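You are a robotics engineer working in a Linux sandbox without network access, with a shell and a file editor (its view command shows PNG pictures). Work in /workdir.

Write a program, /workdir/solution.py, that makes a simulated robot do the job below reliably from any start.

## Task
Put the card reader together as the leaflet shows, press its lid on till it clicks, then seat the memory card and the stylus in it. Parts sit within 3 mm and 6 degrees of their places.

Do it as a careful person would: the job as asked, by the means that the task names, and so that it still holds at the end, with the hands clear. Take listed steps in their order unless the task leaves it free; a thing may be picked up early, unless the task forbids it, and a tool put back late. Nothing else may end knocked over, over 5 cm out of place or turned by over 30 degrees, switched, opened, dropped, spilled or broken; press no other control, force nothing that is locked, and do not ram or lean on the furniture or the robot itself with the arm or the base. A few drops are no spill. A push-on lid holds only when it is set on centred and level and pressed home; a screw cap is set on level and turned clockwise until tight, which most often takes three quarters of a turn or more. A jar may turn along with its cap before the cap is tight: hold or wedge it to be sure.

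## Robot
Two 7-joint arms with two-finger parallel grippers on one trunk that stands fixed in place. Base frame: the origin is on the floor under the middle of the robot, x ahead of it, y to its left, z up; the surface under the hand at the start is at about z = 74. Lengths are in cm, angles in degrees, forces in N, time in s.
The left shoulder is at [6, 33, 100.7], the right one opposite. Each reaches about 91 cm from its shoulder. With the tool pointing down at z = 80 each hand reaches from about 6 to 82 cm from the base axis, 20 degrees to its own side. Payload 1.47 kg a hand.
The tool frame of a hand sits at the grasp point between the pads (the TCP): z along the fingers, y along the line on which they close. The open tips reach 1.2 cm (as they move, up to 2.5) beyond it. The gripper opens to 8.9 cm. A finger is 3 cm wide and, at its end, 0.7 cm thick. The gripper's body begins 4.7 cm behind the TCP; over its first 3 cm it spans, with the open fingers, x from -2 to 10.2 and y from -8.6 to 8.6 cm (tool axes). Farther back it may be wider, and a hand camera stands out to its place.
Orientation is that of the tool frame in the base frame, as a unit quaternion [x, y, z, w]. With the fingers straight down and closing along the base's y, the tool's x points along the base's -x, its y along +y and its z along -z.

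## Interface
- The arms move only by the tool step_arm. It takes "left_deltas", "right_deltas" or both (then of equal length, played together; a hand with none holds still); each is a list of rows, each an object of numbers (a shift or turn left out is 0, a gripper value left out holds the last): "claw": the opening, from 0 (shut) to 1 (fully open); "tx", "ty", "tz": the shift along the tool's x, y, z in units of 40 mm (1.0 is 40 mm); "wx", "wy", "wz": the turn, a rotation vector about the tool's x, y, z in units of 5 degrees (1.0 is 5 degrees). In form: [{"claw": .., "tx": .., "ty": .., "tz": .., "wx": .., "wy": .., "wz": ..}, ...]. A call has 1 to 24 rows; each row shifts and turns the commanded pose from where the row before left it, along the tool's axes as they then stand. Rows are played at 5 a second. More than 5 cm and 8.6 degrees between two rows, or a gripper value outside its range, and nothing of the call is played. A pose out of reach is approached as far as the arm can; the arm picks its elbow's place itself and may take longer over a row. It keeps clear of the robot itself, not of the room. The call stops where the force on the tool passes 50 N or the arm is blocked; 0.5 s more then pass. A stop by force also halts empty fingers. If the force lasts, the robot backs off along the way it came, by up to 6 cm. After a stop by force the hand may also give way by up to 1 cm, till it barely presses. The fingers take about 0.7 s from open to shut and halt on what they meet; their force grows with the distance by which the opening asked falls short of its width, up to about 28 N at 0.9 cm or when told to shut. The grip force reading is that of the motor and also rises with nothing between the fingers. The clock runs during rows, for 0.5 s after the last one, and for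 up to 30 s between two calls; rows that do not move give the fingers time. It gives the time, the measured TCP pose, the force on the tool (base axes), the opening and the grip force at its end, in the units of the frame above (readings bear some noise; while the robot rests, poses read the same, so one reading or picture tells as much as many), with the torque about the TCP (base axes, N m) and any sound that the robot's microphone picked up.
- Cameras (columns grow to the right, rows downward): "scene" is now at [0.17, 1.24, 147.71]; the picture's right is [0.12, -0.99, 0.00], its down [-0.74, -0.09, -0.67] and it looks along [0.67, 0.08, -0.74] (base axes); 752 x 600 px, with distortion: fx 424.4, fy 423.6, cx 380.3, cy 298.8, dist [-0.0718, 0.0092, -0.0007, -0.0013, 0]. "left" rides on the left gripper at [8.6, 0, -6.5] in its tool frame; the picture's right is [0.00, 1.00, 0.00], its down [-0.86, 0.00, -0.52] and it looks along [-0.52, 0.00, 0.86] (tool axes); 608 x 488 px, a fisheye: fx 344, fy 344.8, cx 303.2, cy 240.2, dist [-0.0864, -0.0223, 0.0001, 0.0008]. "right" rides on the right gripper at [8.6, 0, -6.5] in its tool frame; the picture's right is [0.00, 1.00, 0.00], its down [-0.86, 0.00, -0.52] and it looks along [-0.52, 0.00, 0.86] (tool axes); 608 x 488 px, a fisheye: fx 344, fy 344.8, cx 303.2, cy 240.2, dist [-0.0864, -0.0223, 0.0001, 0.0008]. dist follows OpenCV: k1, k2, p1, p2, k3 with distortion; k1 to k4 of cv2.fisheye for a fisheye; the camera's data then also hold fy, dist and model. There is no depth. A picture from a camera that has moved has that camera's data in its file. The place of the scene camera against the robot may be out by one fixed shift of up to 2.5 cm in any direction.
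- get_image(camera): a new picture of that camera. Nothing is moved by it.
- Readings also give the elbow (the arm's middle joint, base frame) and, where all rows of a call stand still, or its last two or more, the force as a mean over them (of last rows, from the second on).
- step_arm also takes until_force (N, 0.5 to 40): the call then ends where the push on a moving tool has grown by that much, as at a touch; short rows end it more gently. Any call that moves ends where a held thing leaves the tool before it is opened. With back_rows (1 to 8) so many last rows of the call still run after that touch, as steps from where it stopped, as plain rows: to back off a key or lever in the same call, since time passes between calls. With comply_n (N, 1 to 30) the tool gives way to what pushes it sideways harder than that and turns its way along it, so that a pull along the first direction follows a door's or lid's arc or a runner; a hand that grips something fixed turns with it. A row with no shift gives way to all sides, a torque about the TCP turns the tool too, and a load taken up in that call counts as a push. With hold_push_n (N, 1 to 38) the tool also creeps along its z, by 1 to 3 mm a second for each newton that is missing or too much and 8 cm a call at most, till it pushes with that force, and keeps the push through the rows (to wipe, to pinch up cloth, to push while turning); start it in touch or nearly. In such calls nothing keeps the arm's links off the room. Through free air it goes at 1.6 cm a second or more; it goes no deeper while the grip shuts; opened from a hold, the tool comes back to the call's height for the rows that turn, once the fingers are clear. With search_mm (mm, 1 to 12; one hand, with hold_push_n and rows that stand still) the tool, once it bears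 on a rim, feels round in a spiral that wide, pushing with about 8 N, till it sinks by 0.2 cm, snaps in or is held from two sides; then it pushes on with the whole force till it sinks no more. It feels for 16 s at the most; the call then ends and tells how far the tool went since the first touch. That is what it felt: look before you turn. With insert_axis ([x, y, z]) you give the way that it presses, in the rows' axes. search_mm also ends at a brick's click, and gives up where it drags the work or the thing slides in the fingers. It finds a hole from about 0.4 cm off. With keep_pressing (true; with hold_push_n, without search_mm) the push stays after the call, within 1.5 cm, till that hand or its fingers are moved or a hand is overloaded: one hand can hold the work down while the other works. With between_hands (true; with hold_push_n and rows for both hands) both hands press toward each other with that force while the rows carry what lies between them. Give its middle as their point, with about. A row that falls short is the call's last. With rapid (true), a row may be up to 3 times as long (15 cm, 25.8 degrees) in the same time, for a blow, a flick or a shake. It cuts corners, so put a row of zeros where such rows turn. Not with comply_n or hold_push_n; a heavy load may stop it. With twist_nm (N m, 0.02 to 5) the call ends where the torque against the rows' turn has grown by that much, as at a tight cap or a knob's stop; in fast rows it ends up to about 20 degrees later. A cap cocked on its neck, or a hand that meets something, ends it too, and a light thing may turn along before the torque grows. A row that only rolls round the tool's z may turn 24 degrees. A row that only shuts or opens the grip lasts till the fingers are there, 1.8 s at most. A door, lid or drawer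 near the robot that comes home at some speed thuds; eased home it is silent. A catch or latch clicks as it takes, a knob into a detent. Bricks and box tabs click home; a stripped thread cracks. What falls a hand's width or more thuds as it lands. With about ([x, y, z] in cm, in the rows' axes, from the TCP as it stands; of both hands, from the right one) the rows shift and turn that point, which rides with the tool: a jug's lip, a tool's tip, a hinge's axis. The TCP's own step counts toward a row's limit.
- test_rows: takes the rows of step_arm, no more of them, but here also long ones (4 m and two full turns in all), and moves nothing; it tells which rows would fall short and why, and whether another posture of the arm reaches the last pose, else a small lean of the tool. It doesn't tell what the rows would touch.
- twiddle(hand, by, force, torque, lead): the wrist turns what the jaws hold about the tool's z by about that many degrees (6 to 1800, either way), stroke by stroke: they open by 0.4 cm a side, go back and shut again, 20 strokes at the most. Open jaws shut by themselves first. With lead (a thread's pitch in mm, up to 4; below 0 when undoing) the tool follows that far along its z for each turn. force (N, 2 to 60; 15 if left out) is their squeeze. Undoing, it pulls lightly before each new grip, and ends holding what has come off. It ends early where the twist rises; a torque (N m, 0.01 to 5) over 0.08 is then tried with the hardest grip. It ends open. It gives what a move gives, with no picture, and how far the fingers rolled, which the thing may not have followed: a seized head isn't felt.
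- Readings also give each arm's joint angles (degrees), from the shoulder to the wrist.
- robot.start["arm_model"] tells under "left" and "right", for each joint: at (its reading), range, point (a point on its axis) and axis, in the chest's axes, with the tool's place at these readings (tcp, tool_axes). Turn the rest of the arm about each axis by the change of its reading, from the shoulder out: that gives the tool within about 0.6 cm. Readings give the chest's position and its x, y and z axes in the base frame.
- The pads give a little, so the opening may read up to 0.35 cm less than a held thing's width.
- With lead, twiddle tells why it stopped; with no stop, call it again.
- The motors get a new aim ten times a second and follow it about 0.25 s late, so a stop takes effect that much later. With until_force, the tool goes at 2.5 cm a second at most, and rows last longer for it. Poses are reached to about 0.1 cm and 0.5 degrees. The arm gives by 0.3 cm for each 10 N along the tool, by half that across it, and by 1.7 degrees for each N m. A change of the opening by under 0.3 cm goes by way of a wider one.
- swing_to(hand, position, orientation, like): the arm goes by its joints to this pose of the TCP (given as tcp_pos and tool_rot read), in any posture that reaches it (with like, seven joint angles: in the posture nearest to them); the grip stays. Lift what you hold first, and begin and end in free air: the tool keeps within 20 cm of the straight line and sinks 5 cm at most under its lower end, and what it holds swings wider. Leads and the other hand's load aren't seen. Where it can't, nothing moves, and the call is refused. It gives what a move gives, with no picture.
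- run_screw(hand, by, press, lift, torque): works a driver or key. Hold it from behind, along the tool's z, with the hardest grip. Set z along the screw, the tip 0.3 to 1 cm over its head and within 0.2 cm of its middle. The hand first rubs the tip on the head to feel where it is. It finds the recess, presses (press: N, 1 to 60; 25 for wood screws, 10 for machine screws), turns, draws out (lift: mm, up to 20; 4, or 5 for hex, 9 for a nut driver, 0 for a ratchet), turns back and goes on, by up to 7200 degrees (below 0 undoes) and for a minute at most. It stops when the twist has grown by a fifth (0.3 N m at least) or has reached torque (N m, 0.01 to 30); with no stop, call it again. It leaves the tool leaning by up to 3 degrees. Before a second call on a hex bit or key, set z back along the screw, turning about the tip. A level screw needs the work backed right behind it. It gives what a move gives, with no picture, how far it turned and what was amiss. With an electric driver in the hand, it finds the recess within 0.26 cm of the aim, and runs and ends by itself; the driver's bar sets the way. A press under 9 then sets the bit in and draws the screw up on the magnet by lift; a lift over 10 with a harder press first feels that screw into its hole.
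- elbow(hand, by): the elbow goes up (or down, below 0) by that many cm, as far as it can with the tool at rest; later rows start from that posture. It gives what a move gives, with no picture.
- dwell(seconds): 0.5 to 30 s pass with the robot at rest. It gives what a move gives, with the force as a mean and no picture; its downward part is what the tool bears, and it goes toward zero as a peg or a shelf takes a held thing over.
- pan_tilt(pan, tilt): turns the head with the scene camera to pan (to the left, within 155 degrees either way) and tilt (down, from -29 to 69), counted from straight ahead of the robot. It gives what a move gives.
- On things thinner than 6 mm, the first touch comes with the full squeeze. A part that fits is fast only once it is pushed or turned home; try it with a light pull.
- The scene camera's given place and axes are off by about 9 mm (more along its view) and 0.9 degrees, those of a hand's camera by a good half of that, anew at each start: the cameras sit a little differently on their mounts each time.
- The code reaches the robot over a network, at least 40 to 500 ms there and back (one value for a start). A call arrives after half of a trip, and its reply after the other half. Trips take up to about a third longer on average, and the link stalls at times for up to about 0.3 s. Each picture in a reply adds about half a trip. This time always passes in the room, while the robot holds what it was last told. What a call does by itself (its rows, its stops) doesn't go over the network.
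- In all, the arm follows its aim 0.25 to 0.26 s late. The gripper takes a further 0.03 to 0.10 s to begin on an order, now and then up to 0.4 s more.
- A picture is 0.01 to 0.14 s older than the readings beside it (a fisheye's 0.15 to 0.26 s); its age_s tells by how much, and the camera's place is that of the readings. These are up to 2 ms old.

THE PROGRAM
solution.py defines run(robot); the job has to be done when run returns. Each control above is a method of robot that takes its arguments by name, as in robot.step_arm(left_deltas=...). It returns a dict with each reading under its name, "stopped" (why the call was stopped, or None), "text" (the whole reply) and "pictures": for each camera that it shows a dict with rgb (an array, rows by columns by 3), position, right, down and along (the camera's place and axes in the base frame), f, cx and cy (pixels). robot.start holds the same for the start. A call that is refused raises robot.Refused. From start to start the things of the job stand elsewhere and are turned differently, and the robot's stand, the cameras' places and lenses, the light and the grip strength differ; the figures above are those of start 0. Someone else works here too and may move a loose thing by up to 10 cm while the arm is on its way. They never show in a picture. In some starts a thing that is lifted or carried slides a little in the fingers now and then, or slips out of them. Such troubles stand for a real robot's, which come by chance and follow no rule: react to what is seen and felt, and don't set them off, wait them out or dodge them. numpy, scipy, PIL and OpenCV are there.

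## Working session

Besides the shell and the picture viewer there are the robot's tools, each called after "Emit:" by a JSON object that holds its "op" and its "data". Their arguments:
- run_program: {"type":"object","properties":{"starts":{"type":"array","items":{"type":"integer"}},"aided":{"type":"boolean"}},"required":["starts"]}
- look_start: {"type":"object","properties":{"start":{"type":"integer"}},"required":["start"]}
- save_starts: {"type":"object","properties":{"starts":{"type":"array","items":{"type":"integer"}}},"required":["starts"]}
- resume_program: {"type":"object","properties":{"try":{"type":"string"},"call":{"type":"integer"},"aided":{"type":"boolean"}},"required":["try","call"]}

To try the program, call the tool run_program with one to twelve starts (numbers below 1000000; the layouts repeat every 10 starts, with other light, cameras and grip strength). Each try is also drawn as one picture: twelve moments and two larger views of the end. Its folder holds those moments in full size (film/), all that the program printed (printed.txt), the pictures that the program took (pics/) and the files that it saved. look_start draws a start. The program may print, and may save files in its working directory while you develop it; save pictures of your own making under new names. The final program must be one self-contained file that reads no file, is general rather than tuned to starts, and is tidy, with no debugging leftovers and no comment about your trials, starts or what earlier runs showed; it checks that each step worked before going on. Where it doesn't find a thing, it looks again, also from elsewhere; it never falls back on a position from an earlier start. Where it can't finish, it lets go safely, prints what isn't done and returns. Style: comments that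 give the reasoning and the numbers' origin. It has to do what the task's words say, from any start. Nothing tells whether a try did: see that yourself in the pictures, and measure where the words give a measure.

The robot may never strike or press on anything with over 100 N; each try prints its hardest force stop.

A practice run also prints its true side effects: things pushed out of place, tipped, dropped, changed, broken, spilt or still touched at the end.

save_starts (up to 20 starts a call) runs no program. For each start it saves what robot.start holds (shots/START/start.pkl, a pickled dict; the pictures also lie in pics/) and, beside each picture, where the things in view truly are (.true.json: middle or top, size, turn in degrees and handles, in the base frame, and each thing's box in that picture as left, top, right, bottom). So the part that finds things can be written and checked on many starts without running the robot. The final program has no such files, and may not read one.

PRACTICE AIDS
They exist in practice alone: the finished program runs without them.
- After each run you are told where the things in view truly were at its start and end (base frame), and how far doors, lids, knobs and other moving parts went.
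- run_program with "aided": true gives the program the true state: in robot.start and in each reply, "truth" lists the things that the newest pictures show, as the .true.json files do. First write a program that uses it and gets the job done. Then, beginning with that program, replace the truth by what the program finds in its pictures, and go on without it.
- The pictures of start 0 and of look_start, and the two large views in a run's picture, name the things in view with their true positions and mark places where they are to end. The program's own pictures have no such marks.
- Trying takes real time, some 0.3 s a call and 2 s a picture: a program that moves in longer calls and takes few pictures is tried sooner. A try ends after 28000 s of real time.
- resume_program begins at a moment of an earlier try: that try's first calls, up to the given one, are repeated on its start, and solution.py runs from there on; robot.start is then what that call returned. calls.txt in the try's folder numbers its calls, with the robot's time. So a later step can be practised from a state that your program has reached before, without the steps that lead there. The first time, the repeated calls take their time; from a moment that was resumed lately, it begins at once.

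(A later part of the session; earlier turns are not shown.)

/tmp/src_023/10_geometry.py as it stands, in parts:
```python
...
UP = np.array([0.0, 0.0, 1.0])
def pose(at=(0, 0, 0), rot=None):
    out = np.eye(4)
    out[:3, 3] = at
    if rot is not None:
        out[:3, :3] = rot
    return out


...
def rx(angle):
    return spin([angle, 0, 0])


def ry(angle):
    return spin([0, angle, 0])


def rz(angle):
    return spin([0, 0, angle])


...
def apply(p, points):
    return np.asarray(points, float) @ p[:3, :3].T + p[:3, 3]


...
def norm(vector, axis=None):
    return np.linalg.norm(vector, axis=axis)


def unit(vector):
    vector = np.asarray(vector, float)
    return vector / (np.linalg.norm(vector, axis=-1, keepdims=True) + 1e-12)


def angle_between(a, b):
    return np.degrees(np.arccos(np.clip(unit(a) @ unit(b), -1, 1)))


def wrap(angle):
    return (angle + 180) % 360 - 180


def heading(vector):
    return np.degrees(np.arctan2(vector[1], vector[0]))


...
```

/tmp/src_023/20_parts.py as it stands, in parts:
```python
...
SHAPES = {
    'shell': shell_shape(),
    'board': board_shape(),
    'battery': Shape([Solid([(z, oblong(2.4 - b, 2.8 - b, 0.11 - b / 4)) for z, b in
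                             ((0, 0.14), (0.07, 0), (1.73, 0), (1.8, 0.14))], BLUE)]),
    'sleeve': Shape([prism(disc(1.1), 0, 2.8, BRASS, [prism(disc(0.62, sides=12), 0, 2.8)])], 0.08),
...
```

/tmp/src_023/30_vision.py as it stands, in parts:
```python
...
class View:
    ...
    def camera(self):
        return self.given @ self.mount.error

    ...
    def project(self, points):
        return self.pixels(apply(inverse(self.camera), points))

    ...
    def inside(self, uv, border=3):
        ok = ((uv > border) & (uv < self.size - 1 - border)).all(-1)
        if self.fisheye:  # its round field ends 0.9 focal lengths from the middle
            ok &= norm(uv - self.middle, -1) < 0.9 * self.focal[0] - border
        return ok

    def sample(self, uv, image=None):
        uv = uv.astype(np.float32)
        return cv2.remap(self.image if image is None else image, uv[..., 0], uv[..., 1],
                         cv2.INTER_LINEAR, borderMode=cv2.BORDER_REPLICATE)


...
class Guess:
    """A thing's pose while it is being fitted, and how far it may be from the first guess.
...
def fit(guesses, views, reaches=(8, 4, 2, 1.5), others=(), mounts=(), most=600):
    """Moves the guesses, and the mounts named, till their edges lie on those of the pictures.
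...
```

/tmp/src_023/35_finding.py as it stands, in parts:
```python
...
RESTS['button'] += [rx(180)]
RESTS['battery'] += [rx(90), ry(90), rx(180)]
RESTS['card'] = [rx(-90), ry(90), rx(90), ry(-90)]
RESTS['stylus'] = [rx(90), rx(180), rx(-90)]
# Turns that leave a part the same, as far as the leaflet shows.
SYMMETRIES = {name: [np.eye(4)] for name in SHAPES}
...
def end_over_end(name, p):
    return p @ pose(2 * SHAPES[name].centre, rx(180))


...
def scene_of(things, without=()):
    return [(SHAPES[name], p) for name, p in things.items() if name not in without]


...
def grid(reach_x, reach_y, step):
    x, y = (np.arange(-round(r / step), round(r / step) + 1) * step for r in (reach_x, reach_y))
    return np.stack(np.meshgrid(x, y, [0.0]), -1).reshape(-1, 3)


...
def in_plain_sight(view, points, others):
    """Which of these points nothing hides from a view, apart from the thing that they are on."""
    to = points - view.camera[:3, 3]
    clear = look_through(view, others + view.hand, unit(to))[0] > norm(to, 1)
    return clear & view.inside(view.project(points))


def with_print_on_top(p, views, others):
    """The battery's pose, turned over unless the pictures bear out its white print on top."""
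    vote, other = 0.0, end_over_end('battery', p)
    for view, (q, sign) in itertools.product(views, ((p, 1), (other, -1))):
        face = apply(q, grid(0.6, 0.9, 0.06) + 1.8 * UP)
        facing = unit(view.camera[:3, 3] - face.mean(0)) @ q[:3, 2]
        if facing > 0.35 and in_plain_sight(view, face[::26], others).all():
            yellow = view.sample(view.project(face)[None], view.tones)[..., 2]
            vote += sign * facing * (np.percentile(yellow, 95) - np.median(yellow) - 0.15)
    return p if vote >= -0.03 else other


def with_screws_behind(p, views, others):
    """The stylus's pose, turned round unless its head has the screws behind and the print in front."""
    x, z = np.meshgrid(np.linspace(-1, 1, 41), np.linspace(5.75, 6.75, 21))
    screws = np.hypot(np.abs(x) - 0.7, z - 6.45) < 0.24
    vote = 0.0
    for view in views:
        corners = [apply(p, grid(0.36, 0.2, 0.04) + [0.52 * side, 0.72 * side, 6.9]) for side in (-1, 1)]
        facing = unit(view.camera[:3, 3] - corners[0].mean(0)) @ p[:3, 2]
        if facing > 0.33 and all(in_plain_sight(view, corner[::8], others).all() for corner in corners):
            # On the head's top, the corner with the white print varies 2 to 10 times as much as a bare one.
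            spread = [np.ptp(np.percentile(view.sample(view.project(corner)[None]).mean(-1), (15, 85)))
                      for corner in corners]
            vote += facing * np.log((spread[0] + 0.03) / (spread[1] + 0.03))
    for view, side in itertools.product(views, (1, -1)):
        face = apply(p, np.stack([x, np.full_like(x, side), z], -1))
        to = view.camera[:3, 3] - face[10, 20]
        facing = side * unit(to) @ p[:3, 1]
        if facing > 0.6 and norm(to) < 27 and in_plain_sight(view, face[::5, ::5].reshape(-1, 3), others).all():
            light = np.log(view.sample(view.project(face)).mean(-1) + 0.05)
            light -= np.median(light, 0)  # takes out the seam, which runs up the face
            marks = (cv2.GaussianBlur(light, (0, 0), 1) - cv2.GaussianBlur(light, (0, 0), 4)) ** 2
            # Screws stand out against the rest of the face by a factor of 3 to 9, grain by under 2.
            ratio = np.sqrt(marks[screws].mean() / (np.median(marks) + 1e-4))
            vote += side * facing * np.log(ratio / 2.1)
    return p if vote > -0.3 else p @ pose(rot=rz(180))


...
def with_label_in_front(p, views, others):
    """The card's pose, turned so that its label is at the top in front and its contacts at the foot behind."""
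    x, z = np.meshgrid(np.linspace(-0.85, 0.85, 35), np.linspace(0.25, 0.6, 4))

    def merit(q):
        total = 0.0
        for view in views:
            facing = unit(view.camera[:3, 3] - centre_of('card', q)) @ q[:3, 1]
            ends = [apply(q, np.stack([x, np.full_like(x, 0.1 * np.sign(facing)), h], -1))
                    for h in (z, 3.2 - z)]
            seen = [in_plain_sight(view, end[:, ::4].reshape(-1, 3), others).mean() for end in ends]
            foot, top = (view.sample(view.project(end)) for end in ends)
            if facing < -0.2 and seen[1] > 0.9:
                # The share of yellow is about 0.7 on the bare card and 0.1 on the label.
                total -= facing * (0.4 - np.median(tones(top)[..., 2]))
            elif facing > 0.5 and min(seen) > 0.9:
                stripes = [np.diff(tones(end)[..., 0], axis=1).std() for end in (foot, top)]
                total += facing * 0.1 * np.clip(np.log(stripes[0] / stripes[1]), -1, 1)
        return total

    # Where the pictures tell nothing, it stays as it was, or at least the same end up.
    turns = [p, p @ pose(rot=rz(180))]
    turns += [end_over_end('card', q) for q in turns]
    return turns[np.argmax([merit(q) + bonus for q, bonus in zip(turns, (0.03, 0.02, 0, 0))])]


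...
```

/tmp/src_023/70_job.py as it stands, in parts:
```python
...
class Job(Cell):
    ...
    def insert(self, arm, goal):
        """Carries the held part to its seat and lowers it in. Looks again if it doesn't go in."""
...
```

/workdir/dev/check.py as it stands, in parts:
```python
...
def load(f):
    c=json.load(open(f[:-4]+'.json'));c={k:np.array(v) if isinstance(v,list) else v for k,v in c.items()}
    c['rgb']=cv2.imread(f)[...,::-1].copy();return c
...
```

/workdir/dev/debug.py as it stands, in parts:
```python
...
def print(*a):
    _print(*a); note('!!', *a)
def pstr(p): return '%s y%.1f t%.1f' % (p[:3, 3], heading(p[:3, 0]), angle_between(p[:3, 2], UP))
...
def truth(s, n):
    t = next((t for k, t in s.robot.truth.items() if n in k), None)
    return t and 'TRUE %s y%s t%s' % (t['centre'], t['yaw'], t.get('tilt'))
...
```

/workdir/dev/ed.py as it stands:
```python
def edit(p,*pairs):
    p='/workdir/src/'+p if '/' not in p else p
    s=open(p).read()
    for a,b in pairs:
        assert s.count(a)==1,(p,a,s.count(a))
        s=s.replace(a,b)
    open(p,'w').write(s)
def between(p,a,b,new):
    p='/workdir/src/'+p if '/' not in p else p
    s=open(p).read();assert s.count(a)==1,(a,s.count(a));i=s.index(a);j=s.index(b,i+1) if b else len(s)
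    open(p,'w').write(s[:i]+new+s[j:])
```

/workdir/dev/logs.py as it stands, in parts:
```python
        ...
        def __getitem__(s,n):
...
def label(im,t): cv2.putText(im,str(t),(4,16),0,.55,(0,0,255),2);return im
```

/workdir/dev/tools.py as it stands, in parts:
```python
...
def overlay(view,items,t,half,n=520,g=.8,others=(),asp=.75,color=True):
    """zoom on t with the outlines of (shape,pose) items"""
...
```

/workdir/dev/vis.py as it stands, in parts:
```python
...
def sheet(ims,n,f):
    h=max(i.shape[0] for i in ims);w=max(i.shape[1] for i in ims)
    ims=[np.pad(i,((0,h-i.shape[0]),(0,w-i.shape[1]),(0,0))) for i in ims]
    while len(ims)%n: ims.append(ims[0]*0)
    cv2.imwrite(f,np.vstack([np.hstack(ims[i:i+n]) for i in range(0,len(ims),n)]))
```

View /tmp/a.png

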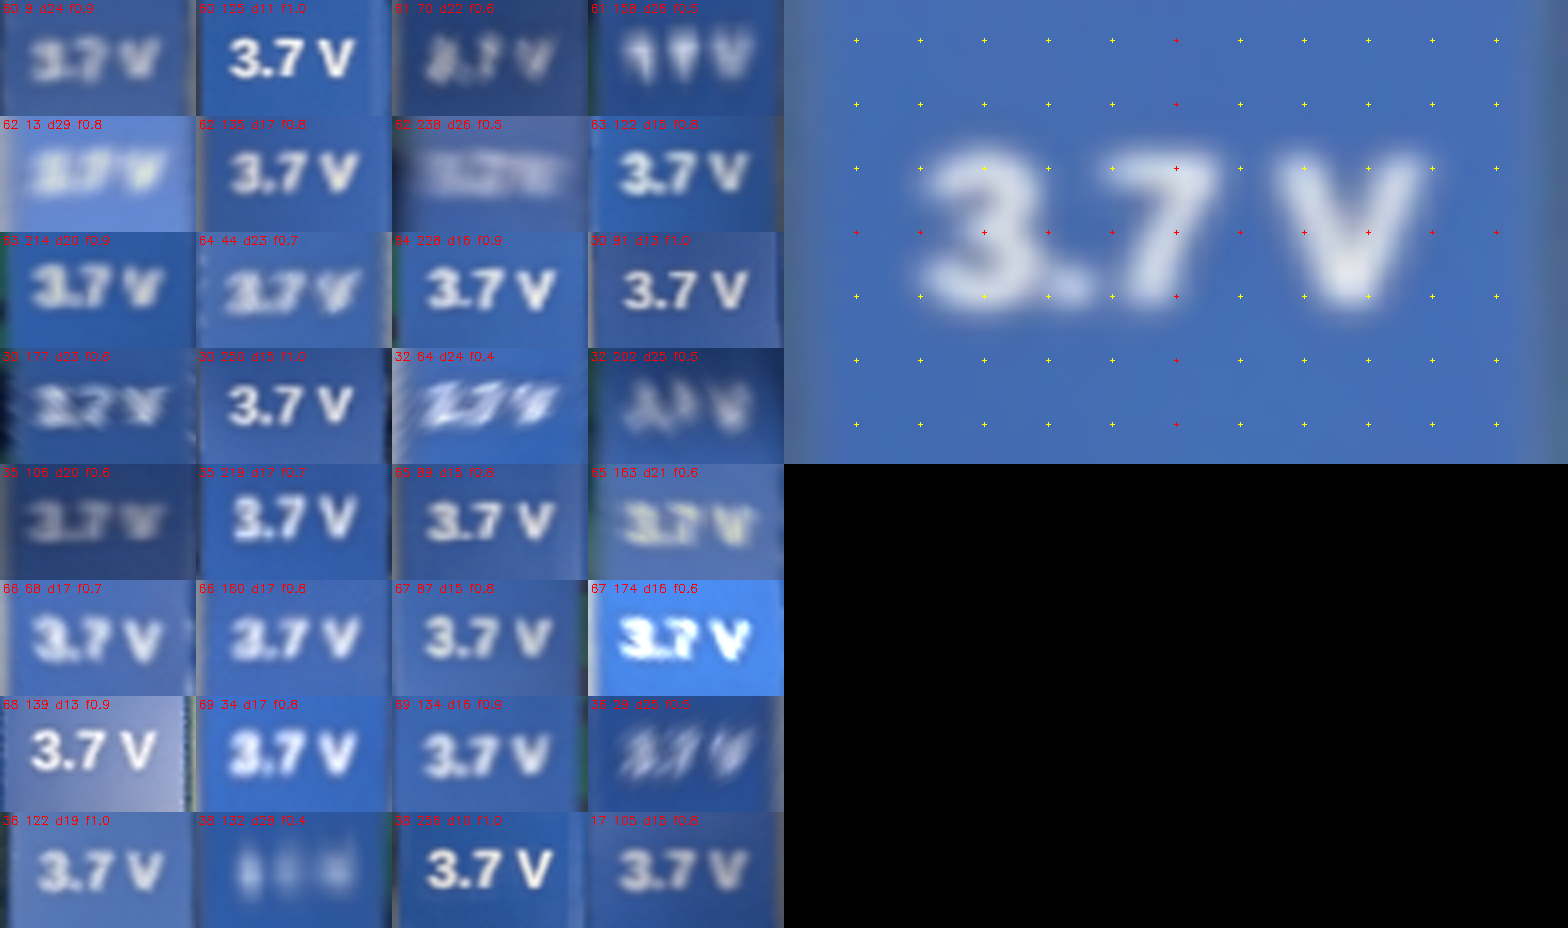

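```bash
cd /workdir && python - <<'EOF'
import sys,pickle;sys.path.insert(0,'/workdir/dev')
from vis import *
D=pickle.load(open('/tmp/b1.pkl','rb'))+pickle.load(open('/tmp/b2.pkl','rb'))
strokes=[[(-15,-3),(-12,-4),(-10,-3),(-11,0),(-9,2),(-12,4),(-15,3)],[(-7,3),(-6,4)],[(-4,-4),(2,-4),(-2,4)],[(7,-4),(11,4),(15,-4)]]
for sg in (1.0,1.3,1.7,2.2):
    T=np.zeros((17,39),np.float32);cv2.polylines(T,[np.array(s)+[19,8] for s in strokes],False,1);T=cv2.GaussianBlur(T,(0,0),sg)
    R=[]
    for d in D:
        p=np.ascontiguousarray(d[4][3:-3,1:-1,0])
        a,b=(cv2.matchTemplate(p,np.ascontiguousarray(t),cv2.TM_CCOEFF_NORMED).max() for t in (T,T[::-1,::-1]))
        R.append((d[2],d[3],a,a-b))
    R=np.array(R)
    print('sigma',sg,'wrong',(R[:,3]<0).sum(),'of',len(R),'min %.3f'%R[:,3].min())
    for lo,hi in((0,17),(17,22),(22,27),(27,37)):
        r=R[(R[:,0]>=lo)&(R[:,0]<hi)];print('  ',lo,hi,len(r),np.percentile(r[:,3],[0,2,10,50,90]).round(3),np.percentile(r[:,2],[0,10,50]).round(2))
    print([(d[0][-2:],d[1],round(r[0]),round(r[1],2),round(r[2],2),round(r[3],3)) for d,r in zip(D,R.tolist()) if r[3]<0])
EOF
grep -n "SYMMETRIES\|nearest_alike\|right_way_round\|measure_with_marks" src/*.py | cut -c1-150
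```

```text
sigma 1.0 wrong 7 of 453 min -0.029
   0 17 183 [0.155 0.178 0.21  0.257 0.296] [0.82 0.88 0.91]
   17 22 91 [0.001 0.119 0.135 0.194 0.241] [0.7  0.82 0.87]
   22 27 94 [0.    0.044 0.064 0.151 0.199] [0.64 0.7  0.82]
   27 37 85 [-0.029 -0.011  0.016  0.076  0.145] [0.46 0.57 0.66]
[('60', 126, 30, 0.41, 0.58, -0.014), ('61', 234, 34, 0.43, 0.6, -0.01), ('64', 271, 28, 0.46, 0.7, -0.006), ('64', 278, 28, 0.46, 0.68, -0.029), ('69', 110, 34, 0.45, 0.56, -0.003), ('17', 121, 34, 0.46, 0.6, -0.005), ('17', 162, 30, 0.43, 0.6, -0.002)]
sigma 1.3 wrong 8 of 453 min -0.041
   0 17 183 [0.152 0.164 0.19  0.224 0.252] [0.81 0.87 0.93]
   17 22 91 [-0.017  0.118  0.136  0.178  0.218] [0.75 0.88 0.92]
   22 27 94 [-0.005  0.038  0.063  0.144  0.191] [0.71 0.77 0.88]
   27 37 85 [-0.041 -0.017  0.015  0.087  0.147] [0.51 0.65 0.73]
[('60', 126, 30, 0.41, 0.66, -0.022), ('61', 234, 34, 0.43, 0.67, -0.01), ('63', 166, 27, 0.48, 0.71, -0.005), ('64', 271, 28, 0.46, 0.76, -0.014), ('64', 278, 28, 0.46, 0.74, -0.041), ('30', 210, 21, 0.43, 0.75, -0.017), ('69', 110, 34, 0.45, 0.63, -0.004), ('17', 121, 34, 0.46, 0.67, -0.004)]
sigma 1.7 wrong 8 of 453 min -0.054
   0 17 183 [0.12  0.132 0.149 0.18  0.206] [0.75 0.84 0.91]
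   17 22 91 [-0.04   0.109  0.129  0.157  0.187] [0.78 0.91 0.93]
   22 27 94 [-0.014  0.033  0.064  0.132  0.168] [0.76 0.83 0.92]
   27 37 85 [-0.054 -0.028  0.015  0.088  0.144] [0.56 0.71 0.8 ]
[('60', 126, 30, 0.41, 0.72, -0.035), ('61', 234, 34, 0.43, 0.73, -0.009), ('63', 166, 27, 0.48, 0.76, -0.014), ('64', 271, 28, 0.46, 0.81, -0.024), ('64', 278, 28, 0.46, 0.79, -0.054), ('30', 210, 21, 0.43, 0.78, -0.04), ('69', 110, 34, 0.45, 0.71, -0.005), ('17', 121, 34, 0.46, 0.74, -0.005)]
sigma 2.2 wrong 8 of 453 min -0.067
   0 17 183 [0.054 0.07  0.1   0.138 0.169] [0.68 0.78 0.86]
   17 22 91 [-0.065  0.089  0.11   0.128  0.152] [0.78 0.88 0.92]
   22 27 94 [-0.024  0.028  0.059  0.114  0.146] [0.79 0.86 0.92]
   27 37 85 [-0.067 -0.039  0.019  0.09   0.135] [0.59 0.77 0.84]
[('60', 126, 30, 0.41, 0.77, -0.055), ('61', 234, 34, 0.43, 0.78, -0.004), ('63', 166, 27, 0.48, 0.79, -0.024), ('64', 271, 28, 0.46, 0.82, -0.031), ('64', 278, 28, 0.46, 0.81, -0.067), ('30', 210, 21, 0.43, 0.78, -0.065), ('69', 110, 34, 0.45, 0.77, -0.004), ('17', 121, 34, 0.46, 0.79, -0.008)]
src/35_finding.py:36:SYMMETRIES = {name: [np.eye(4)] for name in SHAPES}
src/35_finding.py:37:SYMMETRIES.update({name: [pose(rot=rz(a)) for a in range(0, 360, 15)] for name in ROUND})
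src/35_finding.py:38:SYMMETRIES['battery'] = [np.eye(4), pose(rot=rz(180))]
src/35_finding.py:63:    for rest, turn in itertools.product(RESTS[name], SYMMETRIES[name]):
src/35_finding.py:179:def measure_with_marks(name, p, views, things, reaches=(5, 3, 2, 1.5)):
src/35_finding.py:182:    p = right_way_round(name, guess.pose, views, scene_of(things, [name]))
src/35_finding.py:189:def right_way_round(name, p, views, others):
src/35_finding.py:329:        fits.append(measure_with_marks(name, p, views, things))
src/50_grasps.py:122:    grasps, turns = grasps_of(name), p @ np.array(SYMMETRIES[name])
src/60_cell.py:16:def nearest_alike(name, p, like):
src/60_cell.py:22:    return max((p @ turn for turn in SYMMETRIES[name]),
src/60_cell.py:137:            seat = nearest_alike(name, self.seat(name), self.things[name])
src/60_cell.py:189:        off = inverse(nearest_alike(name, self.seat(name), p)) @ p
src/70_job.py:48:        guess = measure_with_marks(name, start, views, self.things, (8, 4, 2, 1.5))
src/70_job.py:55:        found = nearest_alike(name, guess.pose, planned)
src/70_job.py:214:        return nearest_alike(name, seat, held) @ inverse(in_hand)
src/70_job.py:311:        seat = nearest_alike(name, self.seat(name), self.things[name])
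src/70_job.py:318:        self.things[name] = right_way_round(name, part.pose, views, others)
src/70_job.py:381:        tool = nearest_alike(name, goal, arm.tcp @ arm.load[1]) @ inverse(arm.load[1])
src/70_job.py:394:        goals = np.array([rest @ turn for rest in rests_at(name, spot) for turn in SYMMETRIES[name]])
```

```bash
cd /workdir/dev && python - <<'EOF'
from ed import *
between('35_finding.py','def with_print_on_top(','def with_screws_behind(','''def likeliest_turn(name, p, merit):
    """Of the four poses of a block that have one outline, the one with the greatest merit."""
    turns = [p, p @ pose(rot=rz(180))]
    turns += [end_over_end(name, q) for q in turns]
    # Where the pictures tell nothing, it stays as it was, or at least the same end up.
    return turns[np.argmax([merit(q) + bonus for q, bonus in zip(turns, (0.03, 0.02, 0, 0))])]


def with_print_on_top(p, views, others):
    """The battery's pose, turned so that its print is on top and reads the same way as the lid's."""
    # The strokes of "3.7 V", in half millimetres.
    strokes = ([(2, 10), (5, 11), (7, 10), (6, 7), (8, 5), (5, 3), (2, 4)], [(10, 4), (11, 3)],
               [(13, 11), (19, 11), (15, 3)], [(24, 11), (28, 3), (32, 11)])
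    text = cv2.polylines(np.zeros((15, 35), np.float32), [np.array(s) for s in strokes], False, 1)
    text = cv2.GaussianBlur(text, (0, 0), 1.2)

    def merit(q):
        total, face = 0.0, apply(q, grid(1.0, 0.55, 0.05) + 1.8 * UP)
        for view in views:
            facing = unit(view.camera[:3, 3] - face.mean(0)) @ q[:3, 2]
            if facing > 0.35 and in_plain_sight(view, face[::36], others).all():
                red = view.sample(view.project(face.reshape(23, 41, 3)))[..., 0].copy()
                # The print correlates by 0.6 to 0.9, and 0.15 less if turned round; a bare face by 0.2.
                total += facing ** 2 * (cv2.matchTemplate(red, text, cv2.TM_CCOEFF_NORMED).max() - 0.4)
        return total

    return likeliest_turn('battery', p, merit)


''')
edit('35_finding.py',
("""    # Where the pictures tell nothing, it stays as it was, or at least the same end up.
    turns = [p, p @ pose(rot=rz(180))]
    turns += [end_over_end('card', q) for q in turns]
    return turns[np.argmax([merit(q) + bonus for q, bonus in zip(turns, (0.03, 0.02, 0, 0))])]
""","""    return likeliest_turn('card', p, merit)
"""),
("RESTS['battery'] += [rx(90), ry(90), rx(180)]","RESTS['battery'] += [rx(90), ry(90), rx(180), rx(-90), ry(-90)]"),
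("SYMMETRIES['battery'] = [np.eye(4), pose(rot=rz(180))]\n",""),
("# Turns that leave a part the same, as far as the leaflet shows.","# Turns that leave a part the same."))
EOF
cd /workdir && cat > dev/t54.py <<'EOF'
from logs import *
import collections
res=collections.Counter();N=[];_mt=cv2.matchTemplate
def mt(*a): r=_mt(*a);N.append(r.max());return r
cv2.matchTemplate=mt
blank=[];prt=[]
for run in sys.argv[1:]:
    V,C=load(run)
    for k in sorted(V):
        e=dict.__getitem__(V,k)
        things,ld=e[2],e[3]
        if 'battery' not in things or ld and ld[0]=='battery' or 'lid' in e[4]: continue
        p=things['battery']
        if norm(e[1]['given'][:3,3]-p[:3,3])>36: continue
        v=V[k]
        if not v.inside(v.project(p[:3,3]),20): continue
        oth=scene_of(things,['battery'])+([(SHAPES[ld[0]],v.tool@ld[1])] if ld else [])
        g=Guess(SHAPES['battery'],p,[.3,.3,.3,4,4,6]);fit([g],[v],(6,4,2,1.5),oth)
        t=v.truth.get('battery',{})
        if g.agreement<.42 or t.get('yaw') is None: continue
        p=g.pose
        if p[2,2]<.9:
            N.clear();q=with_print_on_top(p,[v],oth);print(run,k,'tilt %.0f'%angle_between(p[:3,2],UP),'true yaw',t['yaw'],t.get('tilt'),'->',pstr(q),np.round(N,2));continue
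        if abs(wrap(heading(p[:3,0])-t['yaw']))>90: p=p@pose(rot=rz(180))
        turns=[p,p@pose(rot=rz(180))];turns+=[end_over_end('battery',q) for q in turns]
        N.clear();ok=tuple(np.allclose(with_print_on_top(q,[v],oth),p) for q in turns)
        if N: res[ok]+=1;prt.append(N[0])
        if not ok[0]: print('WRONG',run,k,np.round(N[:2],2))
        if 'battery' not in e[4]:
            for a in (90,-90):
                q=p@pose([0,0,.9],rx(a))@pose([0,0,1.4-1.8]);N.clear();with_print_on_top(q,[v],oth)
                f=apply(q,[0,0,1.8])
                if N and unit(v.camera[:3,3]-f)@q[:3,2]>.35: blank+=N[:2]
print(res);print('print',np.percentile(prt,[0,2,10,50,100]),'blank',len(blank),np.percentile(blank,[0,50,90,98,100]))
EOF
export OMP_NUM_THREADS=1; python dev/t54.py 021_start6{0,1,2,3,4} 020_start3{0,2,5} > /tmp/o1 & python dev/t54.py 021_start6{5,6,7,8,9} 020_start3{6,8} 020_start17 016_start1{1,2,3,6,8} > /tmp/o2; wait; cat /tmp/o1 /tmp/o2 | cut -c1-200 | tail -50
```

```text
WRONG 021_start63 201 [0.63 0.63]
WRONG 021_start63 242 [0.69 0.69]
WRONG 020_start30 258 [0.66 0.66]
020_start32 136 tilt 179 true yaw 90.0 180 -> [52.113  9.191 75.847] yaw 89.91 tilt 178.82 [0.11 0.02]
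020_start32 138 tilt 179 true yaw 90.0 180 -> [52.207  9.216 75.857] yaw 89.69 tilt 178.78 [ 0.1  -0.02]
020_start32 140 tilt 178 true yaw 90.0 180 -> [52.18   9.211 75.853] yaw 89.84 tilt 178.20 [0.03 0.11]
020_start32 152 tilt 91 true yaw -30.0 90 -> [56.422 17.019 75.25 ] yaw 149.66 tilt 90.53 []
020_start32 154 tilt 89 true yaw -30.0 90 -> [56.51  17.032 75.368] yaw -30.77 tilt 89.28 [0.67 0.9 ]
020_start32 156 tilt 89 true yaw -30.0 90 -> [56.444 16.982 75.413] yaw -29.86 tilt 88.67 [0.64 0.91]
020_start32 158 tilt 88 true yaw -30.0 90 -> [56.452 16.972 75.386] yaw -30.46 tilt 88.43 [0.64 0.96]
Counter({(True, True, True, True): 215, (True, False, False, False): 8, (True, False, True, True): 3, (False, False, False, False): 3})
print [0.535 0.568 0.695 0.892 0.957] blank 70 [-0.045  0.101  0.238  0.319  0.382]
016_start13 94 tilt 89 true yaw -66.0 0 -> [54.279  5.419 76.845] yaw 113.88 tilt 89.21 []
016_start13 96 tilt 86 true yaw -66.0 0 -> [54.236  5.353 76.758] yaw 113.77 tilt 86.47 []
016_start13 98 tilt 85 true yaw -66.0 0 -> [54.263  5.375 76.776] yaw 114.16 tilt 84.79 [0.05]
WRONG 016_start13 110 [0.11 0.02]
016_start13 128 tilt 89 true yaw 149.0 90 -> [45.898 14.478 75.299] yaw 149.84 tilt 89.16 [0.87 0.63]
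016_start13 130 tilt 89 true yaw 149.0 90 -> [45.862 14.484 75.283] yaw 150.04 tilt 89.03 []
016_start13 132 tilt 89 true yaw 149.0 90 -> [45.871 14.436 75.222] yaw 149.35 tilt 89.14 []
WRONG 016_start18 169 [0.61 0.61]
Counter({(True, True, True, True): 304, (True, False, True, True): 11, (True, True, False, False): 9, (True, False, False, False): 6, (False, False, False, False): 2})
print [0.107 0.528 0.638 0.879 0.953] blank 94 [-0.073  0.101  0.223  0.331  0.358]
```

```bash
cd /workdir/dev && python - <<'EOF'
from ed import *
edit('35_finding.py',
("""        total, face = 0.0, apply(q, grid(1.0, 0.55, 0.05) + 1.8 * UP)
""","""        total, face = 0.0, apply(q, grid(1.0, 0.55, 0.05) + 1.8 * UP).reshape(23, 41, 3)
"""),
("""            facing = unit(view.camera[:3, 3] - face.mean(0)) @ q[:3, 2]
            if facing > 0.35 and in_plain_sight(view, face[::36], others).all():
                red = view.sample(view.project(face.reshape(23, 41, 3)))[..., 0].copy()
""","""            facing = unit(view.camera[:3, 3] - face[11, 20]) @ q[:3, 2]
            if facing > 0.35 and in_plain_sight(view, face[::11, ::5].reshape(-1, 3), others).all():
                red = view.sample(view.project(face))[..., 0].copy()
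"""))
EOF
cd /workdir; export OMP_NUM_THREADS=1; python dev/t54.py 021_start63 020_start30 016_start18 | tail -3
N(){ grep -v '^\[2[0-9]\]    ' runs/$1/notes.txt | awk -v a=$2 -v b=$3 '{n=substr($1,2)+0} n>=a&&n<=b' | cut -c1-170; }
echo ---- 101; N 023_start101 292 430
```

```text
Counter({(True, True, True, True): 97, (True, False, False, False): 3, (True, False, True, True): 3})
print [0.535 0.594 0.679 0.884 0.948] blank 14 [-0.016  0.117  0.25   0.349  0.382]
---- 101
[292]   fit inspect card 0.91/183 lid 0.82/884
[292] inspect card True [0.06 0.03 0.08 0.62] lost set() seated ['shell', 'board', 'battery', 'sleeve', 'button', 'pipe', 'lid']
[292] == advance stylus lost set() t 723
[292] plan stylus  ('left', 'w2.75', 'cost 7.5', 'final', 'tilt 45->45', 'goal [44.24 -2.93 74.21] y0.1 t0.0') cpu 8
[294]     swing_to right [-27.4, -2.7, -1.4, 119.0, -0.1, 63.8, -86.8]
[296]     elbow left [-94.0, -16.3, 150.0, 134.6, -37.4, 59.7, 143.4]
[296]    TEXT ['left hand out of reach, approached as far as the arm can: row 1']
[299]     elbow left [-112.6, -20.2, 160.1, 127.3, -43.0, 58.6, 139.2]
[299]    TEXT ['left hand out of reach, approached as far as the arm can: row 1']
[302]     elbow left [-99.1, -12.8, 149.5, 138.6, -43.1, 57.4, 143.1]
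[302]    TEXT ['left hand out of reach, approached as far as the arm can: row 1']
[305]     elbow left [-99.7, -14.3, 147.9, 140.0, -44.7, 54.0, 143.7]
[305]    TEXT ['left hand out of reach, approached as far as the arm can: row 1']
[309] picked stylus [42.86 22.97 75.  ] y-29.9 t90.0 w 2.81 vs plan mm[ 0.  -0.3 -0. ] deg[ 0.  0. -0.]
[310]  beside [ 3.33 -0.99 -5.15] cpu 0.4
[311]    stop {} [41.48  9.44 83.71] F [0.7, 0.3, 1.1] w 0.0 stopped in row 14 (left hand): the held thing left the tool
[311] !! stylus: the left arm did not arrive: stopped in row 14 (left hand): the held thing left the tool; the commanded pose is now the measured one
[315] == advance stylus lost {'stylus'} t 794
[315] search stylus
[317]     elbow left [-111.5, -17.5, 144.1, 118.5, -6.5, 58.0, 127.2]
[317]    TEXT ['left hand out of reach, approached as far as the arm can: row 1']
[320]     elbow left [-101.0, -9.9, 148.4, 126.0, -8.5, 60.0, 142.6]
[320]    TEXT ['left hand out of reach, approached as far as the arm can: row 1']
[323]     elbow left [-121.0, -28.8, 163.4, 98.1, -6.1, 67.6, 136.6]
[323]    TEXT ['left hand out of reach, approached as far as the arm can: row 1']
[324]   found [51.15 10.67 74.99] y-162.7 t89.1 [50.13 13.97 75.05] None cpu 11
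[324] == advance stylus lost set() t 810
[324] plan stylus  ('left', 'w2.75', 'cost 7.4', 'final', 'tilt 45->45', 'goal [44.42 -2.94 74.21] y0.1 t0.0') cpu 8
[327]     elbow left [-147.0, -12.7, 141.1, 139.7, 72.1, 56.1, -131.4]
[327]    TEXT ['left hand out of reach, approached as far as the arm can: row 1']
[330]     elbow left [-154.5, -23.7, 151.1, 124.9, 74.4, 58.1, -126.5]
[330]    TEXT ['left hand out of reach, approached as far as the arm can: row 1']
[333]     elbow left [-143.3, -14.8, 143.8, 136.8, 76.4, 54.1, -128.4]
[333]    TEXT ['left hand out of reach, approached as far as the arm can: row 1']
[336]     elbow left [-140.5, -14.7, 145.3, 140.0, 87.4, 48.0, -140.0]
[336]    TEXT ['left hand out of reach, approached as far as the arm can: row 1']
[339] picked stylus [51.09 10.74 75.01] y-162.3 t90.0 w 2.79 vs plan mm[-0.  -0.1 -0. ] deg[ 0.  0. -0.]
[340]  beside [ 3.33 -0.99 -5.15] cpu 0.3
[343]     elbow left [-122.3, -10.0, 144.4, 138.5, 80.5, 47.1, 47.4]
[343]    TEXT ['left hand out of reach, approached as far as the arm can: row 1']
[344]  watcher [ 10.52 -13.06  10.75] tool y [ 1.  0. -0.] twist 47 -53
[346]   fit sight stylus 0.69/356 lid 0.83/798
[346]  sight held mm[ 0.2 -0.  -0.7] deg[-0.1 -0.3 -0. ] reader mm[-0.3 -0.6  0. ] deg[0.  0.  0.2] home [44.28 -0.66 82.31]
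[348]     elbow left [-119.5, -11.6, 149.1, 132.2, 80.9, 43.9, 56.3]
[348]    TEXT ['left hand out of reach, approached as far as the arm can: row 1']
[349]    stop {'until_force': 3.0} [44.34 -0.67 85.26] F [-0.4, 0.4, 0.8] w 2.79 stopped in row 10 (left hand): touch
[350]    stop {'until_force': 3.0} [44.24 -0.74 85.31] F [-0.7, 0.6, 0.1] w 2.79 stopped in row 6 (left hand): touch
[351]    stop {'until_force': 3.0} [44.27 -0.57 85.3 ] F [-0.1, 0.1, 0.5] w 2.79 stopped in row 7 (left hand): touch
[352]    stop {'until_force': 3.0} [44.18 -0.69 85.28] F [0.2, 1.0, 0.2] w 2.79 stopped in row 6 (left hand): touch
[353]    stop {'until_force': 3.0} [44.26 -0.56 85.32] F [0.0, 0.6, 0.7] w 2.79 stopped in row 6 (left hand): touch
[354]    stop {'until_force': 3.0} [44.36 -0.74 85.32] F [-0.1, -0.1, 1.3] w 2.79 stopped in row 7 (left hand): touch
[355]    stop {'until_force': 3.0} [44.24 -0.68 85.32] F [0.0, 0.4, 1.7] w 2.79 stopped in row 6 (left hand): touch
[356]    stop {'until_force': 3.0} [44.37 -0.57 85.33] F [-0.8, -0.4, 1.3] w 2.79 stopped in row 5 (left hand): touch
[359]     elbow left [-116.8, -10.7, 139.0, 138.5, 81.4, 47.8, 47.1]
[359]    TEXT ['left hand out of reach, approached as far as the arm can: row 1']
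[361]   fit sight stylus 0.52/354 lid 0.87/803
[361]  sight held mm[-0.4  2.3 -1.5] deg[0.4 0.1 0.1] reader mm[ 0.6  0.2 -0. ] deg[-0.  -0.  -0.3] home [44.39 -0.79 82.42]
[363]     elbow left [-115.5, -12.4, 144.4, 131.7, 81.0, 45.4, 55.8]
[363]    TEXT ['left hand out of reach, approached as far as the arm can: row 1']
[364]    stop {'until_force': 3.0} [44.37 -0.75 85.27] F [-1.5, -0.3, 0.6] w 2.79 stopped in row 10 (left hand): touch
[365]    stop {'until_force': 3.0} [44.41 -0.89 85.29] F [0.1, 0.0, 0.3] w 2.79 stopped in row 7 (left hand): touch
[366]    stop {'until_force': 3.0} [44.55 -0.74 85.33] F [-0.4, 0.2, 1.0] w 2.79 stopped in row 7 (left hand): touch
[367]    stop {'until_force': 3.0} [44.27 -0.83 85.33] F [-0.2, -0.6, 0.4] w 2.79 stopped in row 8 (left hand): touch
[368]    stop {'until_force': 3.0} [44.38 -0.69 85.23] F [-1.0, -0.3, 0.2] w 2.79 stopped in row 9 (left hand): touch
[369]    stop {'until_force': 3.0} [44.48 -0.81 85.32] F [0.0, -0.4, 0.0] w 2.79 stopped in row 7 (left hand): touch
[370]    stop {'until_force': 3.0} [44.24 -0.77 85.22] F [-0.6, 0.6, 0.2] w 2.79 stopped in row 9 (left hand): touch
[371]    stop {'until_force': 3.0} [44.37 -0.83 85.32] F [-0.3, -0.7, 0.4] w 2.79 stopped in row 7 (left hand): touch
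[374]     elbow left [-115.8, -10.7, 138.2, 138.6, 81.3, 47.8, 47.5]
[374]    TEXT ['left hand out of reach, approached as far as the arm can: row 1']
[374] unload
[377]     elbow left [-99.5, -27.4, 150.2, 124.1, -34.0, 55.6, 137.3]
[377]    TEXT ['left hand out of reach, approached as far as the arm can: row 1']
[378]   fit set_down stylus 0.82/129
[379]    stop {'until_force': 3.0} [41.67  8.87 77.38] F [-0.6, -0.9, -0.2] w 2.79 stopped in row 8 (left hand): touch
[383] set down; goal [45.73 15.99 75.  ] y-30.0 t90.0 lost set()
[383] !! stylus: the stylus does not go in
[387] == advance stylus lost {'lid'} t 964
[387] search lid
[389]     elbow left [-100.8, -24.1, 150.4, 109.2, -7.2, 57.0, 115.5]
[389]    TEXT ['left hand out of reach, approached as far as the arm can: row 1']
[392]     swing_to left [-43.2, -2.9, 14.3, 119.1, 0.6, 63.8, -87.2]
[396]   found [41.59 -4.55 74.58] y-0.2 t0.1 [41.59 -4.55 75.78] None cpu 8
[396] == advance stylus lost set() t 980
[396] plan stylus  ('left', 'w2.75', 'cost 7.4', 'final', 'tilt 45->45', 'goal [44.5  -3.06 74.28] y-0.2 t0.0') cpu 8
[400]     elbow left [-96.1, -27.3, 153.0, 118.3, -30.5, 64.0, 138.0]
[400]    TEXT ['left hand out of reach, approached as far as the arm can: row 1']
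[403]     elbow left [-108.7, -31.8, 157.7, 109.9, -34.2, 63.1, 132.9]
[403]    TEXT ['left hand out of reach, approached as far as the arm can: row 1']
[406]     elbow left [-98.2, -24.7, 150.3, 122.7, -33.9, 60.1, 136.8]
[406]    TEXT ['left hand out of reach, approached as far as the arm can: row 1']
[409]     elbow left [-117.4, -23.2, 169.0, 123.5, -42.9, 61.7, 142.9]
[409]    TEXT ['left hand out of reach, approached as far as the arm can: row 1']
[411] picked stylus [45.78 15.91 75.01] y-29.5 t90.0 w 2.82 vs plan mm[-0.   0.2  0. ] deg[0. 0. 0.]
[412]  beside [ 3.38 -1.03 -5.1 ] cpu 0.3
[414]     elbow left [-124.7, -10.2, 147.2, 138.0, 80.2, 46.8, 47.7]
[414]    TEXT ['left hand out of reach, approached as far as the arm can: row 1']
[415]  watcher [  8.   -10.54   8.97] tool y [ 1. -0. -0.] twist 48 -52
[417]   fit sight stylus 0.67/353 lid 0.85/792
[417]  sight held mm[ 0.1 -0.6  0.4] deg[-0.1 -0.3 -0.1] reader mm[ 0.3 -0.8  0. ] deg[-0.  -0.  -0.2] home [44.45 -0.76 82.2 ]
[419]     elbow left [-117.5, -12.2, 146.7, 131.7, 80.1, 44.6, 56.5]
[419]    TEXT ['left hand out of reach, approached as far as the arm can: row 1']
[421]    stop {'until_force': 3.0} [44.4  -0.75 82.18] F [-1.3, 0.1, -0.1] w 2.82 stopped in row 14 (left hand): touch
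[421]  inserted at [44.4  -0.75 82.18]
[426]   fit inspect stylus 0.82/361 lid 0.81/842
[426] inspect stylus True [0.08 0.01 0.54 0.29] lost set() seated ['shell', 'board', 'battery', 'sleeve', 'button', 'pipe', 'lid', 'card']
[429]     swing_to left [-32.0, -2.8, 3.2, 119.1, 0.2, 63.8, -86.9]
[430] !! The card reader is put together.
```

```bash
cd /workdir; N(){ grep -v '^\[2[0-9]\]    ' runs/$1/notes.txt | awk -v a=$2 -v b=$3 '{n=substr($1,2)+0} n>=a&&n<=b' | cut -c1-150; }
echo ---- 106; N 023_start106 205 240; echo ---- 107; N 023_start107 208 238; echo ---- 105; N 023_start105 0 60
```

```text
---- 106
[208] picked lid [64.98 31.42 73.99] y160.6 t0.0 w 5.60 vs plan mm[ 0.  -0.  -0.4] deg[0. 0. 0.]
[209]  beside [-2.17 -7.96 -0.96] cpu 0.4
[213]  watcher [ -5.85 -14.1   13.3 ] tool y [ 0.02  1.   -0.  ] twist -112 -68
[215]   fit sight lid 0.58/892 board 0.68/540 shell 0.61/498
[215]  sight held mm[ 0.5  0.1 -0.1] deg[ 0.1 -0.2 -0. ] reader mm[ 0.4 -0.   0.6] deg[ 0.1 -0.   0.4] home [45.74 -2.06 78.02]
[217]    stop {'until_force': 3.0} [45.76 -2.13 78.44] F [0.7, -0.1, 0.7] w 5.6 stopped in row 10 (left hand): touch
[218]    stop {'until_force': 3.0} [45.67 -1.94 78.88] F [0.3, -0.4, 0.1] w 5.6 stopped in row 7 (left hand): touch
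[219]    stop {'until_force': 3.0} [45.79 -2.11 78.45] F [-0.5, 0.2, 0.9] w 5.6 stopped in row 12 (left hand): touch
[220]    stop {'until_force': 3.0} [45.79 -1.91 78.88] F [0.4, -0.2, -0.1] w 5.6 stopped in row 6 (left hand): touch
[221]    stop {'until_force': 3.0} [45.82 -2.09 78.43] F [0.6, -0.1, 1.3] w 5.6 stopped in row 10 (left hand): touch
[222]    stop {'until_force': 3.0} [45.53 -2.08 78.89] F [0.1, 0.3, 0.8] w 5.6 stopped in row 7 (left hand): touch
[223]    stop {'until_force': 3.0} [45.65 -2.1  78.44] F [-0.5, -0.3, 0.9] w 5.6 stopped in row 11 (left hand): touch
[224]    stop {'until_force': 3.0} [45.78 -1.97 78.92] F [-0.6, -1.5, 0.7] w 5.6 stopped in row 7 (left hand): touch
[228]   fit sight lid 0.58/881 board 0.63/553 shell 0.57/503
[228]  sight held mm[-0.2  0.  -3.1] deg[ 0.1  0.4 -0. ] reader mm[-1.6 -0.4  0. ] deg[ 0.   0.  -0.2] home [45.6  -2.09 78.33]
[230]    stop {'until_force': 3.0} [45.55 -2.1  78.82] F [-1.0, 0.0, 0.7] w 5.6 stopped in row 10 (left hand): touch
[231]    stop {'until_force': 3.0} [45.75 -2.17 78.48] F [-0.7, 0.6, 0.8] w 5.6 stopped in row 15 (left hand): touch
[231]  inserted at [45.75 -2.17 78.48]
[237]  watcher [ 10.1  -10.1   11.79] tool y [0.01 1.   0.  ] twist -117 -51
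[239]    stop {'until_force': 3.0} [45.77 -2.22 79.56] F [-0.1, -0.6, 1.4] w 3.6 stopped in row 14 (left hand): touch
[240]    TEXT ['heard: snap']
[240]    stop {'hold_push_n': 22} [45.87 -2.43 79.37] F [-3.4, 4.0, 23.0] w 3.81 
---- 107
[210] picked lid [50.98 16.53 73.98] y-71.7 t0.0 w 5.63 vs plan mm[-0.  -0.   0.3] deg[0. 0. 0.]
[211]  beside [-1.92  8.02 -0.91] cpu 0.4
[214]  watcher [-5.89 14.13 13.32] tool y [0.01 1.   0.  ] twist 112 70
[216]   fit sight lid 0.59/866 board 0.68/667 shell 0.66/502
[216]  sight held mm[ 1.5  0.6 -0.4] deg[-0.  -0.3  0. ] reader mm[-0.2  0.5 -0.1] deg[-0.1 -0.1 -0.1] home [46.    0.04 77.97]
[218]    stop {'until_force': 3.0} [46.02 -0.12 78.86] F [0.1, 0.2, 0.7] w 5.63 stopped in row 5 (right hand): touch
[219]    stop {'until_force': 3.0} [46.03  0.15 78.37] F [0.1, 0.3, 0.4] w 5.63 stopped in row 11 (right hand): touch
[220]    stop {'until_force': 3.0} [46.01 -0.12 78.33] F [-0.1, -0.7, 0.8] w 5.63 stopped in row 12 (right hand): touch
[221]    stop {'until_force': 3.0} [45.96  0.18 78.79] F [-0.1, -0.5, 1.0] w 5.63 stopped in row 8 (right hand): touch
[222]    stop {'until_force': 3.0} [46.07 -0.04 78.38] F [-0.8, 0.3, 0.7] w 5.63 stopped in row 10 (right hand): touch
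[223]    stop {'until_force': 3.0} [45.97  0.08 78.84] F [-0.8, -0.4, 0.6] w 5.63 stopped in row 6 (right hand): touch
[224]    stop {'until_force': 3.0} [45.91  0.02 78.35] F [-1.0, -0.4, 0.5] w 5.63 stopped in row 11 (right hand): touch
[225]    stop {'until_force': 3.0} [46.01  0.04 78.82] F [-0.5, 0.4, 0.5] w 5.63 stopped in row 7 (right hand): touch
[229]   fit sight lid 0.64/872 board 0.70/677 shell 0.69/511
[229]  sight held mm[-0.1  0.  -2.5] deg[ 0.1  0.3 -0. ] reader mm[-1.4 -0.9  0.2] deg[-0.  -0.1  0. ] home [45.84 -0.06 78.25]
[231]    stop {'until_force': 3.0} [45.98 -0.1  78.33] F [0.1, 0.3, 1.1] w 5.63 stopped in row 15 (right hand): touch
[231]  inserted at [45.98 -0.1  78.33]
[237]  watcher [10.1  10.15 11.78] tool y [0.01 1.   0.  ] twist 118 53
---- 105
[2]     swing_to left [-28.5, -2.9, -0.3, 119.3, 0.2, 63.5, -87.0]
[4]     swing_to right [-24.9, -3.0, -3.8, 119.5, -0.1, 63.4, -86.7]
[22] things lid [69.47  4.71 74.  ] y106.5 t0.0; battery [55.45 20.06 74.  ] y134.1 t0.0; board [ 73.71 -11.74  74.  ] y-92.7 t0.0; button [ 49.31 -16
[22] mounts [ 0.08  0.27  0.76  0.01 -0.21  0.25] [ 0.15  0.07 -0.99 -0.27  0.36 -0.14]
[22] == advance shell lost set() t 36
[22] plan stylus  ('right', 'w1.37', 'cost 12.4', '', 'tilt 3->15', 'goal [ 38.27 -16.01  75.  ] y-150.0 t90.0') cpu 8
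[29] !! shell: the stylus lies differently from what was thought
[33] == advance shell lost set() t 112
[33] plan stylus  ('right', 'w2.75', 'cost 12.6', '', 'tilt 10->0', 'goal [ 41.73 -21.99  75.  ] y30.0 t90.0') cpu 5
[39] !! shell: the stylus lies differently from what was thought
[43] == advance shell lost set() t 159
[43] plan stylus  ('right', 'w1.37', 'cost 12.2', '', 'tilt 5->15', 'goal [ 38.27 -21.99  75.  ] y150.0 t90.0') cpu 5
[53] picked stylus [ 61.79 -21.48  74.81] y146.1 t78.6 w 1.43 vs plan mm[ 0.  -0.3 -0.1] deg[ 0.  0. -0.]
[56]   fit set_down stylus 0.76/190
[57]    stop {'until_force': 3.0} [ 40.07 -18.99  77.77] F [0.1, -0.1, -0.8] w 1.43 stopped in row 11 (right hand): touch
```

```bash
cd /workdir && cat > dev/t55.py <<'EOF'
from logs import *
V,C=load(sys.argv[1]);ims=[]
for n in map(int,sys.argv[2:]):
    own,side=V[n],V[n+1]
    keys=sorted(V);nxt=V[next(k for k in keys if k>n+1)]
    name=own.load[0]
    p=own.tool@own.load[1]
    for v in(own,side):
        c=apply(p,[0,0,3.3])
        ims.append(label(overlay(v,[],c,4.6,n=400,g=.6,asp=1.1),v.n))
        ims.append(label(overlay(v,[(SHAPES[name],p)],c,4.6,n=400,g=.6,asp=1.1),v.n))
sheet(ims,4,'/tmp/a.png')
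EOF
OMP_NUM_THREADS=1 python dev/t55.py 023_start101 345 360 416
```

```text
(no output)
```

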